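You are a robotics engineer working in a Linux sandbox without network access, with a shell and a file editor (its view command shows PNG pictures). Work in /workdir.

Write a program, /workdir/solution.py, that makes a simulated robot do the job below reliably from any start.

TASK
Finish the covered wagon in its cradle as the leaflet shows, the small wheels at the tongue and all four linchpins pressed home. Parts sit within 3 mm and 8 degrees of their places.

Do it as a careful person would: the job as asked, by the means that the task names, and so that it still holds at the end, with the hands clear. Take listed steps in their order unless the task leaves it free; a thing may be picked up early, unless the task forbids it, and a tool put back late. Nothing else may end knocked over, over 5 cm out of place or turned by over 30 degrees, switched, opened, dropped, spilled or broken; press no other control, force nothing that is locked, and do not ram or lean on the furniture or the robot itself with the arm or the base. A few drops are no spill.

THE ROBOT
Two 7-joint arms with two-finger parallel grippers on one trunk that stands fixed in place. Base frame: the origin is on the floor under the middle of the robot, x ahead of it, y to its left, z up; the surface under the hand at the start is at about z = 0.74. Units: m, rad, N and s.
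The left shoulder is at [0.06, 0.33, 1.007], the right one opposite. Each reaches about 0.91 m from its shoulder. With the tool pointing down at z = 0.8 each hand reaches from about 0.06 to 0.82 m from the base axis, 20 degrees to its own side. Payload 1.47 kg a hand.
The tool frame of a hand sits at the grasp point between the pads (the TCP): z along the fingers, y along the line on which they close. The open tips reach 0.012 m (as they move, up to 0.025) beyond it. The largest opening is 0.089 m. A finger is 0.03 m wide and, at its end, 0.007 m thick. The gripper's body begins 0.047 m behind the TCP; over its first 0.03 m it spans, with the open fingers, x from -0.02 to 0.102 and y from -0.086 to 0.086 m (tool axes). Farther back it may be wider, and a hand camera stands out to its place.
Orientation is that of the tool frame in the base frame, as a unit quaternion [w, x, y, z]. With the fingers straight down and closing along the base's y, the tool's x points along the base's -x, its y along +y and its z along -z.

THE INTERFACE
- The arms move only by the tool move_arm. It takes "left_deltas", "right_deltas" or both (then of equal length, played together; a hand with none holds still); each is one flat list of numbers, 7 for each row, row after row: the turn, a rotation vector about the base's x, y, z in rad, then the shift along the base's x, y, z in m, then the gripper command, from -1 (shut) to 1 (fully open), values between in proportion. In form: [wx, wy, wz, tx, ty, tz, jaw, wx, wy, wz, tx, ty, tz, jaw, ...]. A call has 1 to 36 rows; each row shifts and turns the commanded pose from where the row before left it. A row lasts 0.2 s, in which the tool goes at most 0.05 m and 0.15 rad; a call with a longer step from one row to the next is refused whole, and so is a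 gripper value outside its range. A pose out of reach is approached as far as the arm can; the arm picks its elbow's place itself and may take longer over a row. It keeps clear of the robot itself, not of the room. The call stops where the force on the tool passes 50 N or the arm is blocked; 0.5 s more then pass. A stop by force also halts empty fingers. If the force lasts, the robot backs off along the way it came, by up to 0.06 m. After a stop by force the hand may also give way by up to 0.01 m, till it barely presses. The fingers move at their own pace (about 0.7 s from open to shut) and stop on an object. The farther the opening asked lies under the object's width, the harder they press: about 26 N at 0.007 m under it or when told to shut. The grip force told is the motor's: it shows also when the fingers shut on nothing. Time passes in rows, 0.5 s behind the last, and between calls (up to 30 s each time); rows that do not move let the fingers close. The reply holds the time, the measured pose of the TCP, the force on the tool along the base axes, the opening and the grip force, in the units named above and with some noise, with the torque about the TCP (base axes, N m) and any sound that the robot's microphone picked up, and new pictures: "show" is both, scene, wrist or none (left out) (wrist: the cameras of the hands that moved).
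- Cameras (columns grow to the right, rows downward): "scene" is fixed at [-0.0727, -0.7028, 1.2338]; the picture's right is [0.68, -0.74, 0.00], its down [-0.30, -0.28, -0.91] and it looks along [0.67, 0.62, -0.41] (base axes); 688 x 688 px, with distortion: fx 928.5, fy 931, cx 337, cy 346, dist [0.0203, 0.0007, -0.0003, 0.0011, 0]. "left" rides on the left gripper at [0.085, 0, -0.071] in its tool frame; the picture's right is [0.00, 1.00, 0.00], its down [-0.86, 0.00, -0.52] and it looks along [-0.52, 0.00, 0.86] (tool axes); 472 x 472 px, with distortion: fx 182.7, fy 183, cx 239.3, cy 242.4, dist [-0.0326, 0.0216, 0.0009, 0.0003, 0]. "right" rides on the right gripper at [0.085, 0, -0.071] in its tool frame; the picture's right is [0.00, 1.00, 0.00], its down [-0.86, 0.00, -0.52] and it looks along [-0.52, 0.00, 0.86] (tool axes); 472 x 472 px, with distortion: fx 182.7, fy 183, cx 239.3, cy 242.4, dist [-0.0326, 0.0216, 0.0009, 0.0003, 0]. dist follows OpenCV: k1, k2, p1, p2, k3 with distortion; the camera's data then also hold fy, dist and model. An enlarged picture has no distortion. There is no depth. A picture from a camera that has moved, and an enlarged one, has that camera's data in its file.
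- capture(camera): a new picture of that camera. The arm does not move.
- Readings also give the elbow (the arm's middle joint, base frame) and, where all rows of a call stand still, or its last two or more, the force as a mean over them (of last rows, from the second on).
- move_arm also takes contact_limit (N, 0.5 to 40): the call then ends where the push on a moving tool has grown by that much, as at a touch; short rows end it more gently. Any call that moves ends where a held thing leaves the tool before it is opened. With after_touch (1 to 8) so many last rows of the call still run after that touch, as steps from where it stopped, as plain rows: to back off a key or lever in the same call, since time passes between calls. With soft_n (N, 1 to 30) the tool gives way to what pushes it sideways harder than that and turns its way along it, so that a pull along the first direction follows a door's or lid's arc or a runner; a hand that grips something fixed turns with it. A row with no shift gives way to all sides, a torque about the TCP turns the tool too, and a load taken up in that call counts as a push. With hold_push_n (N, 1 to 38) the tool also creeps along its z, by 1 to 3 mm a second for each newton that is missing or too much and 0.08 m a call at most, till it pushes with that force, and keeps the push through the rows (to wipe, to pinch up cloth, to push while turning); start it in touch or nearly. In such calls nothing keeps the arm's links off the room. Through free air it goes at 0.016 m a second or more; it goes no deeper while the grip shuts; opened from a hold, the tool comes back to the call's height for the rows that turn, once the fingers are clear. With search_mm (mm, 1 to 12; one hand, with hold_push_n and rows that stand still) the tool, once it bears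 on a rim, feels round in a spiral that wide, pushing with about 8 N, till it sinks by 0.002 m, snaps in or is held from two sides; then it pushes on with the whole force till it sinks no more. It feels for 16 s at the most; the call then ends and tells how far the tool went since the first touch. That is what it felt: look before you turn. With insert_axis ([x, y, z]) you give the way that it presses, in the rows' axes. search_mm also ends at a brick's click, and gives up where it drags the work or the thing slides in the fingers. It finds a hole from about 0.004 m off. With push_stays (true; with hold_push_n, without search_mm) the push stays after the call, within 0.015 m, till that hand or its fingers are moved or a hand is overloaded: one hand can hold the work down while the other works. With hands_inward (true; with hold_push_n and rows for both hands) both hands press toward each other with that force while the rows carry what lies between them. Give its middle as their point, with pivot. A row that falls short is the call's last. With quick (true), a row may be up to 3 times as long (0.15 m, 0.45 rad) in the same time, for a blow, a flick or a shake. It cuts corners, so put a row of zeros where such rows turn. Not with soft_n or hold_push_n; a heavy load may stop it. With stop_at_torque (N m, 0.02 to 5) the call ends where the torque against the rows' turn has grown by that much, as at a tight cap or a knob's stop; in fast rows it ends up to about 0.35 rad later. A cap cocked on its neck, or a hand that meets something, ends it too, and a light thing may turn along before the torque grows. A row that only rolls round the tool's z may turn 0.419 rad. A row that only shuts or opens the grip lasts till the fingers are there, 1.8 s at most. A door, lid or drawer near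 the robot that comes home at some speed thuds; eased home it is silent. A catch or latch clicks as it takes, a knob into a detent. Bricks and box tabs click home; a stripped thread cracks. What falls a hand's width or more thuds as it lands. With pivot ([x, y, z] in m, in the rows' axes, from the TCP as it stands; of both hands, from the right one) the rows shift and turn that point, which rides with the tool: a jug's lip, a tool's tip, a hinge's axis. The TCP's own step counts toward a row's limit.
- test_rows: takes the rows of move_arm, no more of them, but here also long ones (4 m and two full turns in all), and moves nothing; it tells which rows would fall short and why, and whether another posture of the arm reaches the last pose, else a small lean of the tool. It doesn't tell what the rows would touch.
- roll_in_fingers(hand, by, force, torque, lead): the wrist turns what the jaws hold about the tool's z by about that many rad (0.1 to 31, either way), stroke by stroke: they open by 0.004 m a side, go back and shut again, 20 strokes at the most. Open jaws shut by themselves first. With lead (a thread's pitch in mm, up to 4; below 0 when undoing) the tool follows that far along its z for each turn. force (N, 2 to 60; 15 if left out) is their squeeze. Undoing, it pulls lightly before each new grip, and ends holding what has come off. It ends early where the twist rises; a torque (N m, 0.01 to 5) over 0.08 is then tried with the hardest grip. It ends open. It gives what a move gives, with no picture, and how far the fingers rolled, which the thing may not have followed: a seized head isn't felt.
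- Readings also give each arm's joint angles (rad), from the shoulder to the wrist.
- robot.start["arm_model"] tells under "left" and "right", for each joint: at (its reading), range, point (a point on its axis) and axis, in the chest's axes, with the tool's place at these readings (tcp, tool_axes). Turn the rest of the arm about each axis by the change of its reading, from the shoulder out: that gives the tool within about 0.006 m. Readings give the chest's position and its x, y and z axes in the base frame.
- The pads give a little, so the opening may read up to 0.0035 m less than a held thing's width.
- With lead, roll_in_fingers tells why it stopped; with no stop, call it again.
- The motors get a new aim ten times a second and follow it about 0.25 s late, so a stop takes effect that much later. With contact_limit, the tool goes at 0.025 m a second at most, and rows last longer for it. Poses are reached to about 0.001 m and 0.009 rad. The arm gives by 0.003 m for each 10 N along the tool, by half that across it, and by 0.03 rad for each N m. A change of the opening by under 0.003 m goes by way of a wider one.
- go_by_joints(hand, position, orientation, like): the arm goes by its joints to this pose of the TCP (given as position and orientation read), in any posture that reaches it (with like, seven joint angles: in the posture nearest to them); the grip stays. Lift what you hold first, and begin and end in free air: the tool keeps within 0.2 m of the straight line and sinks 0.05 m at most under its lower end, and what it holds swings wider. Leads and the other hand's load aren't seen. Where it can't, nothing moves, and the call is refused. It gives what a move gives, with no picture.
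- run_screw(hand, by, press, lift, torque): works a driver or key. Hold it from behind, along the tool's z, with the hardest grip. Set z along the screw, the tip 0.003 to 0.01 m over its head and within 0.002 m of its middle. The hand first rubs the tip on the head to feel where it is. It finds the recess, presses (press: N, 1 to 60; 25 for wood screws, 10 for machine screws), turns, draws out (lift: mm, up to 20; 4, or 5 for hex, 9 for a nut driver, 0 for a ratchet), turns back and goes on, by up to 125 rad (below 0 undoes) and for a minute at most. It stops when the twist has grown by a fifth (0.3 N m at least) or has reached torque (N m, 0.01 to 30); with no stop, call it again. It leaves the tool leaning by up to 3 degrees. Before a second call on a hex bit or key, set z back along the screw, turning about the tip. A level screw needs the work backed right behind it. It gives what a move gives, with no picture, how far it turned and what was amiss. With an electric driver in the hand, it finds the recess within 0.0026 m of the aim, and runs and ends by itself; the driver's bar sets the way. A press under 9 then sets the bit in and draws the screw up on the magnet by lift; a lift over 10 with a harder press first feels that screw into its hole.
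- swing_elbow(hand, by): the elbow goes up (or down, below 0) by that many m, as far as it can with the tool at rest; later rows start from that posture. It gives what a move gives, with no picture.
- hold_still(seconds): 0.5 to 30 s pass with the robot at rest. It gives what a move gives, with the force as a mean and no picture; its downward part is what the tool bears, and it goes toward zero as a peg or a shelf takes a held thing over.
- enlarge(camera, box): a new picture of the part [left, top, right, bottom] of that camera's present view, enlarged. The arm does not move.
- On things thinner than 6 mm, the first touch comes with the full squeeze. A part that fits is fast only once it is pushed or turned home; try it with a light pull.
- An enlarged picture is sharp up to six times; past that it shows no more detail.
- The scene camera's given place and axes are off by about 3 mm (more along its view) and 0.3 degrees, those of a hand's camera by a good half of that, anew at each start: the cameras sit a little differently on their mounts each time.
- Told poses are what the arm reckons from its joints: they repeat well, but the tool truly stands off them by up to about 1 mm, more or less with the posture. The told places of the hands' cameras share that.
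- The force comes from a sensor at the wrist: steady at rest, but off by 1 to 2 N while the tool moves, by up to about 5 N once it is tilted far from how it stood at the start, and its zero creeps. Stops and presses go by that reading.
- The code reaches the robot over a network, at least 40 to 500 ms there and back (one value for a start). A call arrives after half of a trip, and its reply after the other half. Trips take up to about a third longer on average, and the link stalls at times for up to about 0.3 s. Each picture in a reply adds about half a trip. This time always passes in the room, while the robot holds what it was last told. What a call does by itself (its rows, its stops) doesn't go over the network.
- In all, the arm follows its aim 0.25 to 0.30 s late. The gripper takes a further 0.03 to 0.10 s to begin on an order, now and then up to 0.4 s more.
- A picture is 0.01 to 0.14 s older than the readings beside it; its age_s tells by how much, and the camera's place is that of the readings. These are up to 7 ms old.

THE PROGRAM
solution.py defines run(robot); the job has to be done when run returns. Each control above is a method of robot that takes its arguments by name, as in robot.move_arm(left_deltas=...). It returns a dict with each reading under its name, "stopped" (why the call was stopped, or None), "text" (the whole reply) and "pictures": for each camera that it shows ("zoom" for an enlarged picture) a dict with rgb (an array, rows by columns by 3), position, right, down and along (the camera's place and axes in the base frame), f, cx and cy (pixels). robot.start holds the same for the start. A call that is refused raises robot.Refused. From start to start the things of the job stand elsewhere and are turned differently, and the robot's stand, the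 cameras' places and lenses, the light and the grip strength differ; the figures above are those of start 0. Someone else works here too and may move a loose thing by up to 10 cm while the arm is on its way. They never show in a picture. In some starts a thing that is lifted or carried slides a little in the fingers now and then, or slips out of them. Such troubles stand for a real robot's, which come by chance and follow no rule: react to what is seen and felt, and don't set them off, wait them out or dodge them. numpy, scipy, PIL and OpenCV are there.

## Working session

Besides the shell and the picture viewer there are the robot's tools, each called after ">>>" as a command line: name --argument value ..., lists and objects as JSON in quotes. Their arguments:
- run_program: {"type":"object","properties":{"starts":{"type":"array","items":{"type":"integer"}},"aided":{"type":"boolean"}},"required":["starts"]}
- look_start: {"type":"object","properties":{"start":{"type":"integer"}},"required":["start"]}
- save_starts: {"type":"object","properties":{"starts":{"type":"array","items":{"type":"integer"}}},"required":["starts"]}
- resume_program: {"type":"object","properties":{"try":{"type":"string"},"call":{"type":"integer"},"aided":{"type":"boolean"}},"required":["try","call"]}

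Start 0 reads:
time_s: 0.0
left_position: [0.349, 0.1771, 1.1065]
left_orientation: [-0.001, 0.0, 1.0, 0.0]
left_force: [0.0, 0.0, 0.0]
left_torque: [0.0, 0.0, 0.0]
left_grip_width: 0.0889
left_finger_force: 0.0
left_joint angles: [0.96, -0.539, -0.337, 2.105, -0.169, 1.552, -2.47]
left_elbow: [0.0119, 0.4279, 1.284]
right_position: [0.4373, -0.1512, 1.0364]
right_orientation: [0.001, -0.001, 1.0, 0.0]
right_force: [0.0, 0.0, 0.0]
right_torque: [0.0, 0.0, 0.0]
right_grip_width: 0.0889
right_finger_force: 0.0
right_joint angles: [1.477, -0.358, -0.89, 2.053, -0.284, 1.328, -2.456]
right_elbow: [0.0942, -0.4048, 1.2931]
chest position: [0.0002, -0.0, 1.0071]
chest axes: [[1.0, -0.0002, 0.0], [0.0002, 1.0, 0.0], [0.0, 0.0, 1.0]]
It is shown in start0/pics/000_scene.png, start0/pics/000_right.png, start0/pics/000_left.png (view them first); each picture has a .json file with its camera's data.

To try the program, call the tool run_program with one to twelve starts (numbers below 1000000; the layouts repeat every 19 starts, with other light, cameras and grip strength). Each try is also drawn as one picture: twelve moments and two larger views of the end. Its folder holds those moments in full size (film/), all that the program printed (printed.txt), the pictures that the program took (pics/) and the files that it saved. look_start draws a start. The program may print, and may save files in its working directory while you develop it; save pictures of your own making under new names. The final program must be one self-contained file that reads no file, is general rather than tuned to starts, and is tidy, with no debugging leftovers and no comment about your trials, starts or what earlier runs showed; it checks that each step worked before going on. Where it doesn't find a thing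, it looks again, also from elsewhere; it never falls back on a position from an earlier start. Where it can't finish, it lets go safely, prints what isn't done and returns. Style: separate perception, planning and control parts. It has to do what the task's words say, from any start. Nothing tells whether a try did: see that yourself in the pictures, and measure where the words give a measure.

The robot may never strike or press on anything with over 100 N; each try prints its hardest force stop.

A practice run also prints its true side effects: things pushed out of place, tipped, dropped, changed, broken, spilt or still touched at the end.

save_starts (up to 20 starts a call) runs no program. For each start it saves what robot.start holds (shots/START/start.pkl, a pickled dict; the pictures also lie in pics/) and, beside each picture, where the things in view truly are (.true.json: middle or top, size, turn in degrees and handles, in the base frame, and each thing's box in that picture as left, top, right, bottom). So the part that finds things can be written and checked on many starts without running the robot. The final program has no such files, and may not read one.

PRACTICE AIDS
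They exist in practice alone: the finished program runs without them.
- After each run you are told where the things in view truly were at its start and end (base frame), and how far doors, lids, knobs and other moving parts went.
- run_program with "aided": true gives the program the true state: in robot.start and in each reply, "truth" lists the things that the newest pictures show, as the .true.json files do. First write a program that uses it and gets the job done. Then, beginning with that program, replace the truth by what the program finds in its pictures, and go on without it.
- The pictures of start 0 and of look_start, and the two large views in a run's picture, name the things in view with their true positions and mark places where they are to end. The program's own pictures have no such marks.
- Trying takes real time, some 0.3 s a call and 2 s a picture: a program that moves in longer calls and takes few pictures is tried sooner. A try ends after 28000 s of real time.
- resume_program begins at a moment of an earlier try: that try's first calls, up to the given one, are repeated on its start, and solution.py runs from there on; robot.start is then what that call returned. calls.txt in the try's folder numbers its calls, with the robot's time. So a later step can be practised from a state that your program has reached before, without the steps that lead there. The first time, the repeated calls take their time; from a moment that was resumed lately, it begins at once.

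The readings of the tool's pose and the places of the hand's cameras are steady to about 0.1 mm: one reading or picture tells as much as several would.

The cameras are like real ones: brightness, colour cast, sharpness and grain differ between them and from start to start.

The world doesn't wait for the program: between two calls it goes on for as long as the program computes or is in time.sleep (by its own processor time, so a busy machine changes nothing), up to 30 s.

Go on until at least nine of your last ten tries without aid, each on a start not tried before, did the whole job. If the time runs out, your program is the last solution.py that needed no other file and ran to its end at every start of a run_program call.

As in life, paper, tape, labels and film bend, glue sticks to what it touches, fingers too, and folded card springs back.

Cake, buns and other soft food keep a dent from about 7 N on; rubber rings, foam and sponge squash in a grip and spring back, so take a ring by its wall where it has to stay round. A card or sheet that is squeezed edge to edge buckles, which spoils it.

```bash
cd /workdir; ls -laR . | head -50; cat start0/pics/*.json; nproc; free -g; python3 -c "import cv2, scipy, numpy; print(cv2.__version__, scipy.__version__, numpy.__version__)"
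```

```text
.:
total 16
drwxr-xr-x  4 agent agent 4096 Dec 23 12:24 .
drwxr-xr-x 22 root  root  4096 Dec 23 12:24 ..
drwxr-xr-x  2 agent agent 4096 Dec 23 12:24 pics
drwxr-xr-x  3 agent agent 4096 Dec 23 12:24 start0

./pics:
total 8
drwxr-xr-x 2 agent agent 4096 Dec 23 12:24 .
drwxr-xr-x 4 agent agent 4096 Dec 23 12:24 ..

./start0:
total 12
drwxr-xr-x 3 agent agent 4096 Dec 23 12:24 .
drwxr-xr-x 4 agent agent 4096 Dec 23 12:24 ..
drwxr-xr-x 2 agent agent 4096 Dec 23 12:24 pics

./start0/pics:
total 1320
drwxr-xr-x 2 agent agent   4096 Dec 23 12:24 .
drwxr-xr-x 3 agent agent   4096 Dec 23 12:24 ..
-rw-r--r-- 1 agent agent    274 Jan  1  1970 000_left.json
-rw-r--r-- 1 agent agent 318936 Jan  1  1970 000_left.png
-rw-r--r-- 1 agent agent    275 Jan  1  1970 000_right.json
-rw-r--r-- 1 agent agent 325113 Jan  1  1970 000_right.png
-rw-r--r-- 1 agent agent    278 Jan  1  1970 000_scene.json
-rw-r--r-- 1 agent agent 683521 Jan  1  1970 000_scene.png
{"position": [0.2636, 0.177, 1.1776], "right": [-0.0007, 1.0, -0.0011], "down": [0.8565, 0.0011, 0.5162], "along": [0.5162, -0.0005, -0.8565], "f": 182.7, "cx": 239.3, "cy": 242.4, "fy": 183.0, "dist": [-0.0326, 0.0216, 0.0009, 0.0003, 0], "model": "radial", "age_s": 0.099}{"position": [0.3524, -0.1526, 1.1071], "right": [-0.0013, 1.0, -0.0002], "down": [0.8553, 0.0012, 0.5183], "along": [0.5183, 0.0004, -0.8553], "f": 182.7, "cx": 239.3, "cy": 242.4, "fy": 183.0, "dist": [-0.0326, 0.0216, 0.0009, 0.0003, 0], "model": "radial", "age_s": 0.126}{"position": [-0.0727, -0.7028, 1.2338], "right": [0.6778, -0.7353, 0.0], "down": [-0.2987, -0.2753, -0.9138], "along": [0.6719, 0.6193, -0.4062], "f": 928.5, "cx": 337.0, "cy": 346.0, "fy": 931.0, "dist": [0.0203, 0.0007, -0.0003, 0.0011, 0], "model": "radial", "age_s": 0.123}2
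               total        used        free      shared  buff/cache   available
Mem:               3           0           3           0           0           3
Swap:              0           0           0
4.12.0 1.16.1 2.3.5
```

View /workdir/start0/pics/000_scene.png

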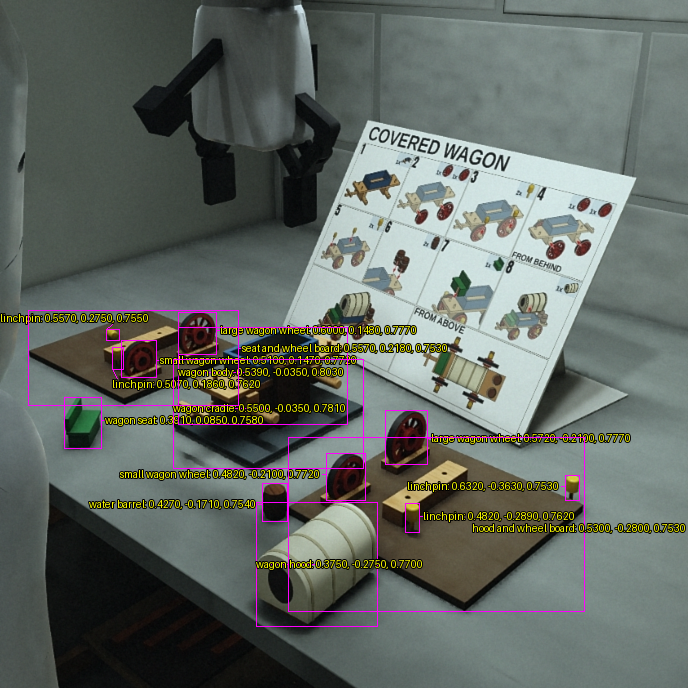

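View /workdir/start0/pics/000_right.png

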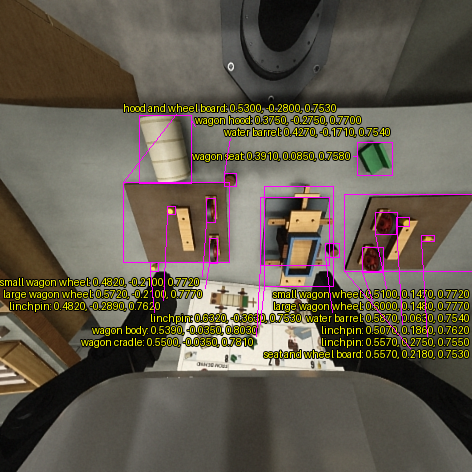

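View /workdir/start0/pics/000_left.png

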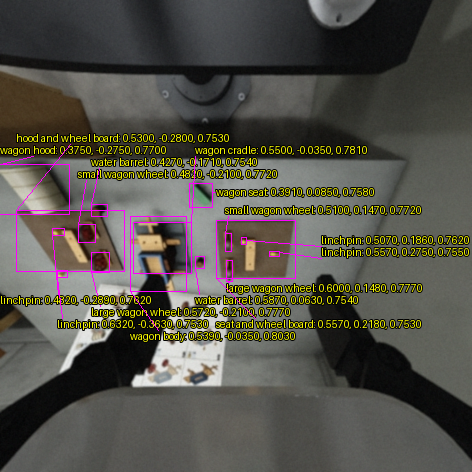

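>>> save_starts --starts '[0,1,2,3,4,5,6,7,8,9,10,11,12,13,14,15,16,17,18]'

```text
shots/0: start.pkl, pics/000_scene.true.json, pics/000_right.true.json, pics/000_left.true.json
shots/1: start.pkl, pics/000_scene.true.json, pics/000_right.true.json, pics/000_left.true.json
shots/2: start.pkl, pics/000_scene.true.json, pics/000_right.true.json, pics/000_left.true.json
shots/3: start.pkl, pics/000_scene.true.json, pics/000_right.true.json, pics/000_left.true.json
shots/4: start.pkl, pics/000_scene.true.json, pics/000_right.true.json, pics/000_left.true.json
shots/5: start.pkl, pics/000_scene.true.json, pics/000_right.true.json, pics/000_left.true.json
shots/6: start.pkl, pics/000_scene.true.json, pics/000_right.true.json, pics/000_left.true.json
shots/7: start.pkl, pics/000_scene.true.json, pics/000_right.true.json, pics/000_left.true.json
shots/8: start.pkl, pics/000_scene.true.json, pics/000_right.true.json, pics/000_left.true.json
shots/9: start.pkl, pics/000_scene.true.json, pics/000_right.true.json, pics/000_left.true.json
shots/10: start.pkl, pics/000_scene.true.json, pics/000_right.true.json, pics/000_left.true.json
shots/11: start.pkl, pics/000_scene.true.json, pics/000_right.true.json, pics/000_left.true.json
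shots/12: start.pkl, pics/000_scene.true.json, pics/000_right.true.json, pics/000_left.true.json
shots/13: start.pkl, pics/000_scene.true.json, pics/000_right.true.json, pics/000_left.true.json
shots/14: start.pkl, pics/000_scene.true.json, pics/000_right.true.json, pics/000_left.true.json
shots/15: start.pkl, pics/000_scene.true.json, pics/000_right.true.json, pics/000_left.true.json
shots/16: start.pkl, pics/000_scene.true.json, pics/000_right.true.json, pics/000_left.true.json
shots/17: start.pkl, pics/000_scene.true.json, pics/000_right.true.json, pics/000_left.true.json
shots/18: start.pkl, pics/000_scene.true.json, pics/000_right.true.json, pics/000_left.true.json
```

```bash
cd /workdir; cat > solution.py <<'E'
import numpy as np, pickle
from PIL import Image
def run(robot):
    print({k:v for k,v in robot.start.items() if k not in('pictures',)})
    i=0
    for box in ([280,110,650,460],[340,130,470,260],[440,150,640,300],[300,200,440,340],[400,230,600,370],[380,300,560,440],[170,310,370,470],[20,290,240,450],[280,390,600,620],[240,470,400,630],[300,360,450,510],[370,430,490,550],[50,380,130,460]):
        r=robot.enlarge(camera='scene',box=box)
        p=r['pictures']['zoom']
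        print(p['rgb'].shape,{k:v for k,v in p.items() if k!='rgb'})
        i+=1
    print(r['text'])
E
```

```text
(no output)
```

>>> run_program --starts '[0]' --aided true

```text
start 0: the program ran to its end; ended at 6 s after 13 calls; force stops 0; side effects: none; picture: runs/002_start0/film.png
truly, at the start (base frame, m): small wagon wheel middle [0.51, 0.147, 0.772], turned 2.0 degrees; large wagon wheel middle [0.6, 0.148, 0.777], turned -180.0 degrees; water barrel middle [0.587, 0.063, 0.754], turned -171.0 degrees; wagon seat middle [0.391, 0.085, 0.758], turned 42.0 degrees; small wagon wheel middle [0.482, -0.21, 0.772], turned -2.0 degrees; large wagon wheel middle [0.572, -0.21, 0.777], turned -180.0 degrees; water barrel middle [0.427, -0.171, 0.754], turned 66.0 degrees; wagon hood middle [0.375, -0.275, 0.77], turned 95.0 degrees; linchpin middle [0.507, 0.186, 0.762], turned -128.0 degrees; linchpin middle [0.557, 0.275, 0.755], turned -12.0 degrees; linchpin middle [0.482, -0.289, 0.762], turned 135.0 degrees; linchpin middle [0.632, -0.363, 0.753], turned 52.0 degrees; wagon body middle [0.539, -0.035, 0.803], turned -90.0 degrees; wagon cradle middle [0.55, -0.035, 0.781], turned -90.0 degrees; hood and wheel board middle [0.53, -0.28, 0.753], turned -90.0 degrees; seat and wheel board middle [0.557, 0.218, 0.753], turned -89.0 degrees
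truly, at the end (base frame, m): small wagon wheel middle [0.51, 0.147, 0.772], turned 2.0 degrees; large wagon wheel middle [0.6, 0.148, 0.777], turned -180.0 degrees; water barrel middle [0.587, 0.063, 0.754], turned -171.0 degrees; wagon seat middle [0.391, 0.085, 0.758], turned 42.0 degrees; small wagon wheel middle [0.482, -0.21, 0.772], turned -2.0 degrees; large wagon wheel middle [0.572, -0.21, 0.777], turned -180.0 degrees; water barrel middle [0.427, -0.171, 0.754], turned 66.0 degrees; wagon hood middle [0.375, -0.275, 0.77], turned 95.0 degrees; linchpin middle [0.507, 0.186, 0.762], turned -128.0 degrees; linchpin middle [0.557, 0.275, 0.755], turned -12.0 degrees; linchpin middle [0.482, -0.289, 0.762], turned 135.0 degrees; linchpin middle [0.632, -0.363, 0.753], turned 52.0 degrees; wagon body middle [0.539, -0.035, 0.803], turned -90.0 degrees; wagon cradle middle [0.55, -0.035, 0.781], turned -90.0 degrees; hood and wheel board middle [0.53, -0.28, 0.753], turned -90.0 degrees; seat and wheel board middle [0.557, 0.218, 0.753], turned -89.0 degrees
ht': array([ 0.6778, -0.7353,  0.    ]), 'down': array([-0.2987, -0.2753, -0.9138]), 'along': array([ 0.6719,  0.6193, -0.4062]), 'f': 4565.0, 'cx': 181.9, 'cy': 716.3, 'age_s': 0.101}
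(688, 688, 3) {'position': array([-0.0727, -0.7028,  1.2338]), 'right': array([ 0.6778, -0.7353,  0.    ]), 'down': array([-0.2987, -0.2753, -0.9138]), 'along': array([ 0.6719,  0.6193, -0.4062]), 'f': 3203.5, 'cx': -217.3, 'cy': 502.0, 'age_s': 0.129}
(688, 688, 3) {'position': array([-0.0727, -0.7028,  1.2338]), 'right': array([ 0.6778, -0.7353,  0.    ]), 'down': array([-0.2987, -0.2753, -0.9138]), 'along': array([ 0.6719,  0.6193, -0.4062]), 'f': 3556.1, 'cx': -164.6, 'cy': 252.3, 'age_s': 0.115}
(688, 688, 3) {'position': array([-0.0727, -0.7028,  1.2338]), 'right': array([ 0.6778, -0.7353,  0.    ]), 'down': array([-0.2987, -0.2753, -0.9138]), 'along': array([ 0.6719,  0.6193, -0.4062]), 'f': 3193.1, 'cx': 574.3, 'cy': 192.9, 'age_s': 0.11}
(688, 688, 3) {'position': array([-0.0727, -0.7028,  1.2338]), 'right': array([ 0.6778, -0.7353,  0.    ]), 'down': array([-0.2987, -0.2753, -0.9138]), 'along': array([ 0.6719,  0.6193, -0.4062]), 'f': 2908.1, 'cx': 991.6, 'cy': 268.9, 'age_s': 0.105}
(688, 688, 3) {'position': array([-0.0727, -0.7028,  1.2338]), 'right': array([ 0.6778, -0.7353,  0.    ]), 'down': array([-0.2987, -0.2753, -0.9138]), 'along': array([ 0.6719,  0.6193, -0.4062]), 'f': 2000.5, 'cx': 122.8, 'cy': 2.8, 'age_s': 0.1}
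(688, 688, 3) {'position': array([-0.0727, -0.7028,  1.2338]), 'right': array([ 0.6778, -0.7353,  0.    ]), 'down': array([-0.2987, -0.2753, -0.9138]), 'along': array([ 0.6719,  0.6193, -0.4062]), 'f': 3993.8, 'cx': 417.0, 'cy': -530.1, 'age_s': 0.108}
(688, 688, 3) {'position': array([-0.0727, -0.7028,  1.2338]), 'right': array([ 0.6778, -0.7353,  0.    ]), 'down': array([-0.2987, -0.2753, -0.9138]), 'along': array([ 0.6719,  0.6193, -0.4062]), 'f': 4260.3, 'cx': 169.7, 'cy': -63.4, 'age_s': 0.127}
(688, 688, 3) {'position': array([-0.0727, -0.7028,  1.2338]), 'right': array([ 0.6778, -0.7353,  0.    ]), 'down': array([-0.2987, -0.2753, -0.9138]), 'along': array([ 0.6719,  0.6193, -0.4062]), 'f': 5330.6, 'cx': -189.3, 'cy': -480.0, 'age_s': 0.102}
(688, 688, 3) {'position': array([-0.0727, -0.7028,  1.2338]), 'right': array([ 0.6778, -0.7353,  0.    ]), 'down': array([-0.2987, -0.2753, -0.9138]), 'along': array([ 0.6719,  0.6193, -0.4062]), 'f': 7995.8, 'cx': 2469.5, 'cy': -291.5, 'age_s': 0.13}
8.61 times; it has an f, cx and cy of its own
```

```bash
cd /workdir; ls -R runs/002_start0; head -c 7000 runs/002_start0/printed.txt; cat shots/0/pics/000_right.true.json
```

```text
runs/002_start0:
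calls.txt
film
film.png
pics
printed.txt
solution.py

runs/002_start0/film:
00_0s.png
01_0s.png
02_0s.png
03_5s.png
04_5s.png
05_5s.png
06_5s.png
07_5s.png
08_5s.png
09_6s.png
10_6s.png
11_6s.png

runs/002_start0/pics:
000_left.json
000_left.png
000_right.json
000_right.png
000_scene.json
000_scene.png
001_zoom.json
001_zoom.png
002_zoom.json
002_zoom.png
003_zoom.json
003_zoom.png
004_zoom.json
004_zoom.png
005_zoom.json
005_zoom.png
006_zoom.json
006_zoom.png
007_zoom.json
007_zoom.png
008_zoom.json
008_zoom.png
009_zoom.json
009_zoom.png
010_zoom.json
010_zoom.png
011_zoom.json
011_zoom.png
012_zoom.json
012_zoom.png
013_zoom.json
013_zoom.png
{'stopped': None, 'text': 'time_s: 0.0\nleft_position: [0.349, 0.1771, 1.1065]\nleft_orientation: [-0.001, 0.0, 1.0, 0.0]\nleft_force: [0.0, 0.0, 0.0]\nleft_torque: [0.0, 0.0, 0.0]\nleft_grip_width: 0.0889\nleft_finger_force: 0.0\nleft_joint angles: [0.96, -0.539, -0.337, 2.105, -0.169, 1.552, -2.47]\nleft_elbow: [0.0119, 0.4279, 1.284]\nright_position: [0.4373, -0.1512, 1.0364]\nright_orientation: [0.001, -0.001, 1.0, 0.0]\nright_force: [0.0, 0.0, 0.0]\nright_torque: [0.0, 0.0, 0.0]\nright_grip_width: 0.0889\nright_finger_force: 0.0\nright_joint angles: [1.477, -0.358, -0.89, 2.053, -0.284, 1.328, -2.456]\nright_elbow: [0.0942, -0.4048, 1.2931]\nchest position: [0.0002, -0.0, 1.0071]\nchest axes: [[1.0, -0.0002, 0.0], [0.0002, 1.0, 0.0], [0.0, 0.0, 1.0]]', 'time_s': 0.0, 'left_position': [0.349, 0.1771, 1.1065], 'left_orientation': [-0.001, 0.0, 1.0, 0.0], 'left_force': [0.0, 0.0, 0.0], 'left_torque': [0.0, 0.0, 0.0], 'left_grip_width': 0.0889, 'left_finger_force': 0.0, 'left_joint angles': [0.96, -0.539, -0.337, 2.105, -0.169, 1.552, -2.47], 'left_elbow': [0.0119, 0.4279, 1.284], 'right_position': [0.4373, -0.1512, 1.0364], 'right_orientation':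 [0.001, -0.001, 1.0, 0.0], 'right_force': [0.0, 0.0, 0.0], 'right_torque': [0.0, 0.0, 0.0], 'right_grip_width': 0.0889, 'right_finger_force': 0.0, 'right_joint angles': [1.477, -0.358, -0.89, 2.053, -0.284, 1.328, -2.456], 'right_elbow': [0.0942, -0.4048, 1.2931], 'chest position': [0.0002, -0.0, 1.0071], 'chest axes': [[1.0, -0.0002, 0.0], [0.0002, 1.0, 0.0], [0.0, 0.0, 1.0]], 'truth': [{'name': 'small wagon wheel', 'centre': [0.51, 0.147, 0.772], 'size': [0.045, 0.045, 0.014], 'yaw': 2.0, 'tilt': 90, 'foot_top_z': [0.749, 0.794]}, {'name': 'large wagon wheel', 'centre': [0.6, 0.148, 0.777], 'size': [0.055, 0.055, 0.014], 'yaw': -180.0, 'tilt': 90, 'foot_top_z': [0.749, 0.804]}, {'name': 'water barrel', 'centre': [0.587, 0.063, 0.754], 'size': [0.023, 0.023, 0.028], 'yaw': -171.0, 'tilt': 0, 'foot_top_z': [0.74, 0.768]}, {'name': 'wagon seat', 'centre': [0.391, 0.085, 0.758], 'size': [0.05, 0.025, 0.036], 'yaw': 42.0, 'tilt': 0, 'foot_top_z': [0.74, 0.776]}, {'name': 'small wagon wheel', 'centre': [0.482, -0.21, 0.772], 'size': [0.045, 0.045, 0.014], 'yaw': -2.0, 'tilt': 90, 'foot_top_z': [0.749, 0.794]}, {'name': 'large wagon wheel', 'centre': [0.572, -0.21, 0.777], 'size': [0.055, 0.055, 0.014], 'yaw': -180.0, 'tilt': 90, 'foot_top_z': [0.749, 0.804]}, {'name': 'water barrel', 'centre': [0.427, -0.171, 0.754], 'size': [0.023, 0.023, 0.028], 'yaw': 66.0, 'tilt': 0, 'foot_top_z': [0.74, 0.768]}, {'name': 'wagon hood', 'centre': [0.375, -0.275, 0.77], 'size': [0.054, 0.092, 0.06], 'yaw': 95.0, 'tilt': 0, 'foot_top_z': [0.74, 0.8]}, {'name': 'linchpin', 'centre': [0.507, 0.186, 0.762], 'size': [0.012, 0.012, 0.027], 'yaw': -128.0, 'tilt': 0, 'foot_top_z': [0.749, 0.776]}, {'name': 'linchpin', 'centre': [0.557, 0.275, 0.755], 'size': [0.012, 0.012, 0.027], 'yaw': -12.0, 'tilt':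 90, 'foot_top_z': [0.748, 0.762]}, {'name': 'linchpin', 'centre': [0.482, -0.289, 0.762], 'size': [0.012, 0.012, 0.027], 'yaw': 135.0, 'tilt': 0, 'foot_top_z': [0.749, 0.776]}, {'name': 'linchpin', 'centre': [0.632, -0.363, 0.753], 'size': [0.012, 0.012, 0.027], 'yaw': 52.0, 'tilt': 0, 'foot_top_z': [0.74, 0.767]}, {'name': 'wagon body', 'centre': [0.539, -0.035, 0.803], 'size': [0.126, 0.218, 0.054], 'yaw': -90.0, 'tilt': 0, 'foot_top_z': [0.776, 0.83]}, {'name': 'wagon cradle', 'centre': [0.55, -0.035, 0.781], 'size': [0.13, 0.17, 0.082], 'yaw': -90.0, 'tilt': 0, 'foot_top_z': [0.74, 0.822]}, {'name': 'hood and wheel board', 'centre': [0.53, -0.28, 0.753], 'size': [0.2, 0.19, 0.026], 'yaw': -90.0, 'tilt': 0, 'foot_top_z': [0.74, 0.766]}, {'name': 'seat and wheel board', 'centre': [0.557, 0.218, 0.753], 'size': [0.2, 0.19, 0.026], 'yaw': -89.0, 'tilt': 0, 'foot_top_z': [0.74, 0.766]}], 'arm_model': {'left': {'at': [0.96028, -0.53966, -0.33667, 2.10557, -0.16947, 1.55142, -2.46894], 'range': [[-3.05433, 3.05433], [-2.02458, 2.05949], [-3.05433, 3.05433], [-0.05236, 3.15905], [-3.05433, 3.05433], [-1.65806, 3.10669], [-3.05433, 3.05433]], 'point': [[0.06, 0.33, 0.0], [0.06, 0.33, 0.0], [-0.0263, 0.4534, 0.2514], [0.0123, 0.4285, 0.2768], [0.2896, 0.2247, 0.3464], [0.2896, 0.2247, 0.3464], [0.349, 0.1773, 0.2493]], 'axis': [[0.0, 0.0, -1.0], [0.8193, 0.5733, 0.0], [0.2946, -0.421, -0.8579], [0.6108, 0.7734, -0.1698], [-0.7825, 0.6224, 0.0199], [0.6225, 0.7826, -0.0011], [0.001, 0.0006, 1.0]], 'slides': [False, False, False, False, False, False, False], 'tcp': [0.3489, 0.1772, 0.0995], 'tool_axes': [[-1.0, -0.0008, 0.001], [-0.0008, 1.0, -0.0006], [-0.001, -0.0006, -1.0]]}, 'right': {'at': [1.47655, -0.35744, -0.89064, 2.05321, -0.28449, 1.32767, -2.45498], 'range': [[-3.05433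, 3.05433], [-2.02458, 2.05949], [-3.05433, 3.05433], [-0.05236, 3.15905], [-3.05433, 3.05433], [-1.65806, 3.10669], [-3.05433, 3.05433]], 'point': [[0.06, -0.33, 0.0], [0.06, -0.33, 0.0], [0.0503, -0.432, 0.2745], [0.0939, -0.4051, 0.286], [0.3784, -0.1995, 0.2762], [0.3784, -0.1995, 0.2762], [0.4372, -0.1512, 0.1793]], 'axis': [[0.0, 0.0, 1.0], [-0.9956, 0.0942, 0.0], [-0.033, -0.3483, 0.9368], [-0.5575, 0.7843, 0.272], [0.7501, 0.6163, -0.2396], [-0.635, 0.7726, -0.0006], [0.0013, 0.0003, -1.0]], 'slides': [False, False, False, False, False, False, False], 'tcp': [0.4374, -0.1511, 0.0295], 'tool_axes': [[-1.0, -0.0014, -0.0013], [-0.0014, 1.0, 0.0003], [0.0013, 0.0003, -1.0]]}}}
(688, 688, 3) {'position': array([-0.0727, -0.7028,  1.2338]), 'right': array([ 0.6778, -0.7353,  0.    ]), 'down': array([-0.2987, -0.2753, -0.9138]), 'along': array([ 0.6719,  0.6193, -0.4062]), 'f': 1731.4, 'cx': 106.3, 'cy': 457.1, 'age_s': 0.126}
(688, 688, 3) {'position': array([-0.0727, -0.7028,  1.2338]), 'right': array([ 0.6778, -0.7353,  0.    ]), 'down': array([-0.2987, -0.2753, -0.9138]), 'along': array([ 0.6719,  0.6193, -0.4062]), 'f': 4916.7, 'cx': -15.6, 'cy': 1140.3, 'age_s': 0.121}
(688, 688, 3) {'position': array([-0.0727, -0.7028,  1.2338]), 'right': array([ 0.6778, -0.7353,  0.    ]), 'down': array([-0.2987, -0.2753, -0.9138]), 'along': array([ 0.6719,  0.6193, -0.4062]), 'f': 3206.1, 'cx': -354.9, 'cy': 759.8, 'age_s': 0.106}
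(688, 688, 3) {'position': array([-0.0727, -0.7028,  1.2338]), 'right': array([ 0.6778, -0.7353,  0.    ]), 'down': array([-0.2987, -0.2753, -0.9138]), 'along': array([ 0.6719,  0.6193, -0.4062]), 'f': 4565.0, 'cx': 181.9, 'cy': 716.3, 'age_s': 0.101}
(688, 688, 3) {'position': array([-0.0727, -0.7028,  1.2338]), 'right': array([ 0.6778, -0.7353,  0.    ]), 'down': array([-0.2987, -0.2753, -0.9138]), 'along': array([ 0.6719,  0.6193, -0.4062]), 'f': 3203.5, 'cx': -217.3, 'cy': 502.0, 'age_s': 0.129}
(688, 688, 3) {'position': array([-0.0727, -0.7028,  1.2338]), 'right': array([ 0.6778, -0.7353,  0.    ]), 'down': array([-0.2987, -0.2753, -0.9138]), 'along': array([ 0.6719,  0.6193, -0.4062]), 'f': 3556.1, 'cx': -164.6, 'cy': 252.3, 'age_s': 0.115}
(688, 688, 3) {'p{"time_s": 0.0, "things": [{"name": "small wagon wheel", "centre": [0.51, 0.147, 0.772], "size": [0.045, 0.045, 0.014], "yaw": 2.0, "tilt": 90, "foot_top_z": [0.749, 0.794], "box": [375, 212, 397, 234]}, {"name": "large wagon wheel", "centre": [0.6, 0.148, 0.777], "size": [0.055, 0.055, 0.014], "yaw": -180.0, "tilt": 90, "foot_top_z": [0.749, 0.804], "box": [362, 247, 383, 272]}, {"name": "water barrel", "centre": [0.587, 0.063, 0.754], "size": [0.023, 0.023, 0.028], "yaw": -171.0, "tilt": 0, "foot_top_z": [0.74, 0.768], "box": [325, 243, 339, 257]}, {"name": "wagon seat", "centre": [0.391, 0.085, 0.758], "size": [0.05, 0.025, 0.036], "yaw": 42.0, "tilt": 0, "foot_top_z": [0.74, 0.776], "box": [357, 142, 392, 175]}, {"name": "small wagon wheel", "centre": [0.482, -0.21, 0.772], "size": [0.045, 0.045, 0.014], "yaw": -2.0, "tilt": 90, "foot_top_z": [0.749, 0.794], "box": [206, 198, 215, 222]}, {"name": "large wagon wheel", "centre": [0.572, -0.21, 0.777], "size": [0.055, 0.055, 0.014], "yaw": -180.0, "tilt": 90,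 "foot_top_z": [0.749, 0.804], "box": [209, 238, 217, 263]}, {"name": "water barrel", "centre": [0.427, -0.171, 0.754], "size": [0.023, 0.023, 0.028], "yaw": 66.0, "tilt": 0, "foot_top_z": [0.74, 0.768], "box": [224, 173, 236, 186]}, {"name": "wagon hood", "centre": [0.375, -0.275, 0.77], "size": [0.054, 0.092, 0.06], "yaw": 95.0, "tilt": 0, "foot_top_z": [0.74, 0.8], "box": [139, 115, 191, 183]}, {"name": "linchpin", "centre": [0.507, 0.186, 0.762], "size": [0.012, 0.012, 0.027], "yaw": -128.0, "tilt": 0, "foot_top_z": [0.749, 0.776], "box": [396, 217, 409, 226]}, {"name": "linchpin", "centre": [0.557, 0.275, 0.755], "size": [0.012, 0.012, 0.027], "yaw": -12.0, "tilt": 90, "foot_top_z": [0.748, 0.762], "box": [421, 235, 434, 241]}, {"name": "linchpin", "centre": [0.482, -0.289, 0.762], "size": [0.012, 0.012, 0.027], "yaw": 135.0, "tilt": 0, "foot_top_z": [0.749, 0.776], "box": [167, 206, 175, 214]}, {"name": "linchpin", "centre": [0.632, -0.363, 0.753], "size": [0.012, 0.012, 0.027], "yaw": 52.0, "tilt": 0, "foot_top_z": [0.74, 0.767], "box": [150, 262, 158, 271]}, {"name": "wagon body", "centre": [0.539, -0.035, 0.803], "size": [0.126, 0.218, 0.054], "yaw": -90.0, "tilt": 0, "foot_top_z": [0.776, 0.83], "box": [264, 186, 333, 286]}, {"name": "wagon cradle", "centre": [0.55, -0.035, 0.781], "size": [0.13, 0.17, 0.082], "yaw": -90.0, "tilt": 0, "foot_top_z": [0.74, 0.822], "box": [260, 197, 329, 265]}, {"name": "hood and wheel board", "centre": [0.53, -0.28, 0.753], "size": [0.2, 0.19, 0.026], "yaw": -90.0, "tilt": 0, "foot_top_z": [0.74, 0.766], "box": [123, 182, 229, 262]}, {"name": "seat and wheel board", "centre": [0.557, 0.218, 0.753], "size": [0.2, 0.19, 0.026], "yaw": -89.0, "tilt": 0, "foot_top_z": [0.74, 0.766], "box": [344, 194, 476, 271]}]}
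```

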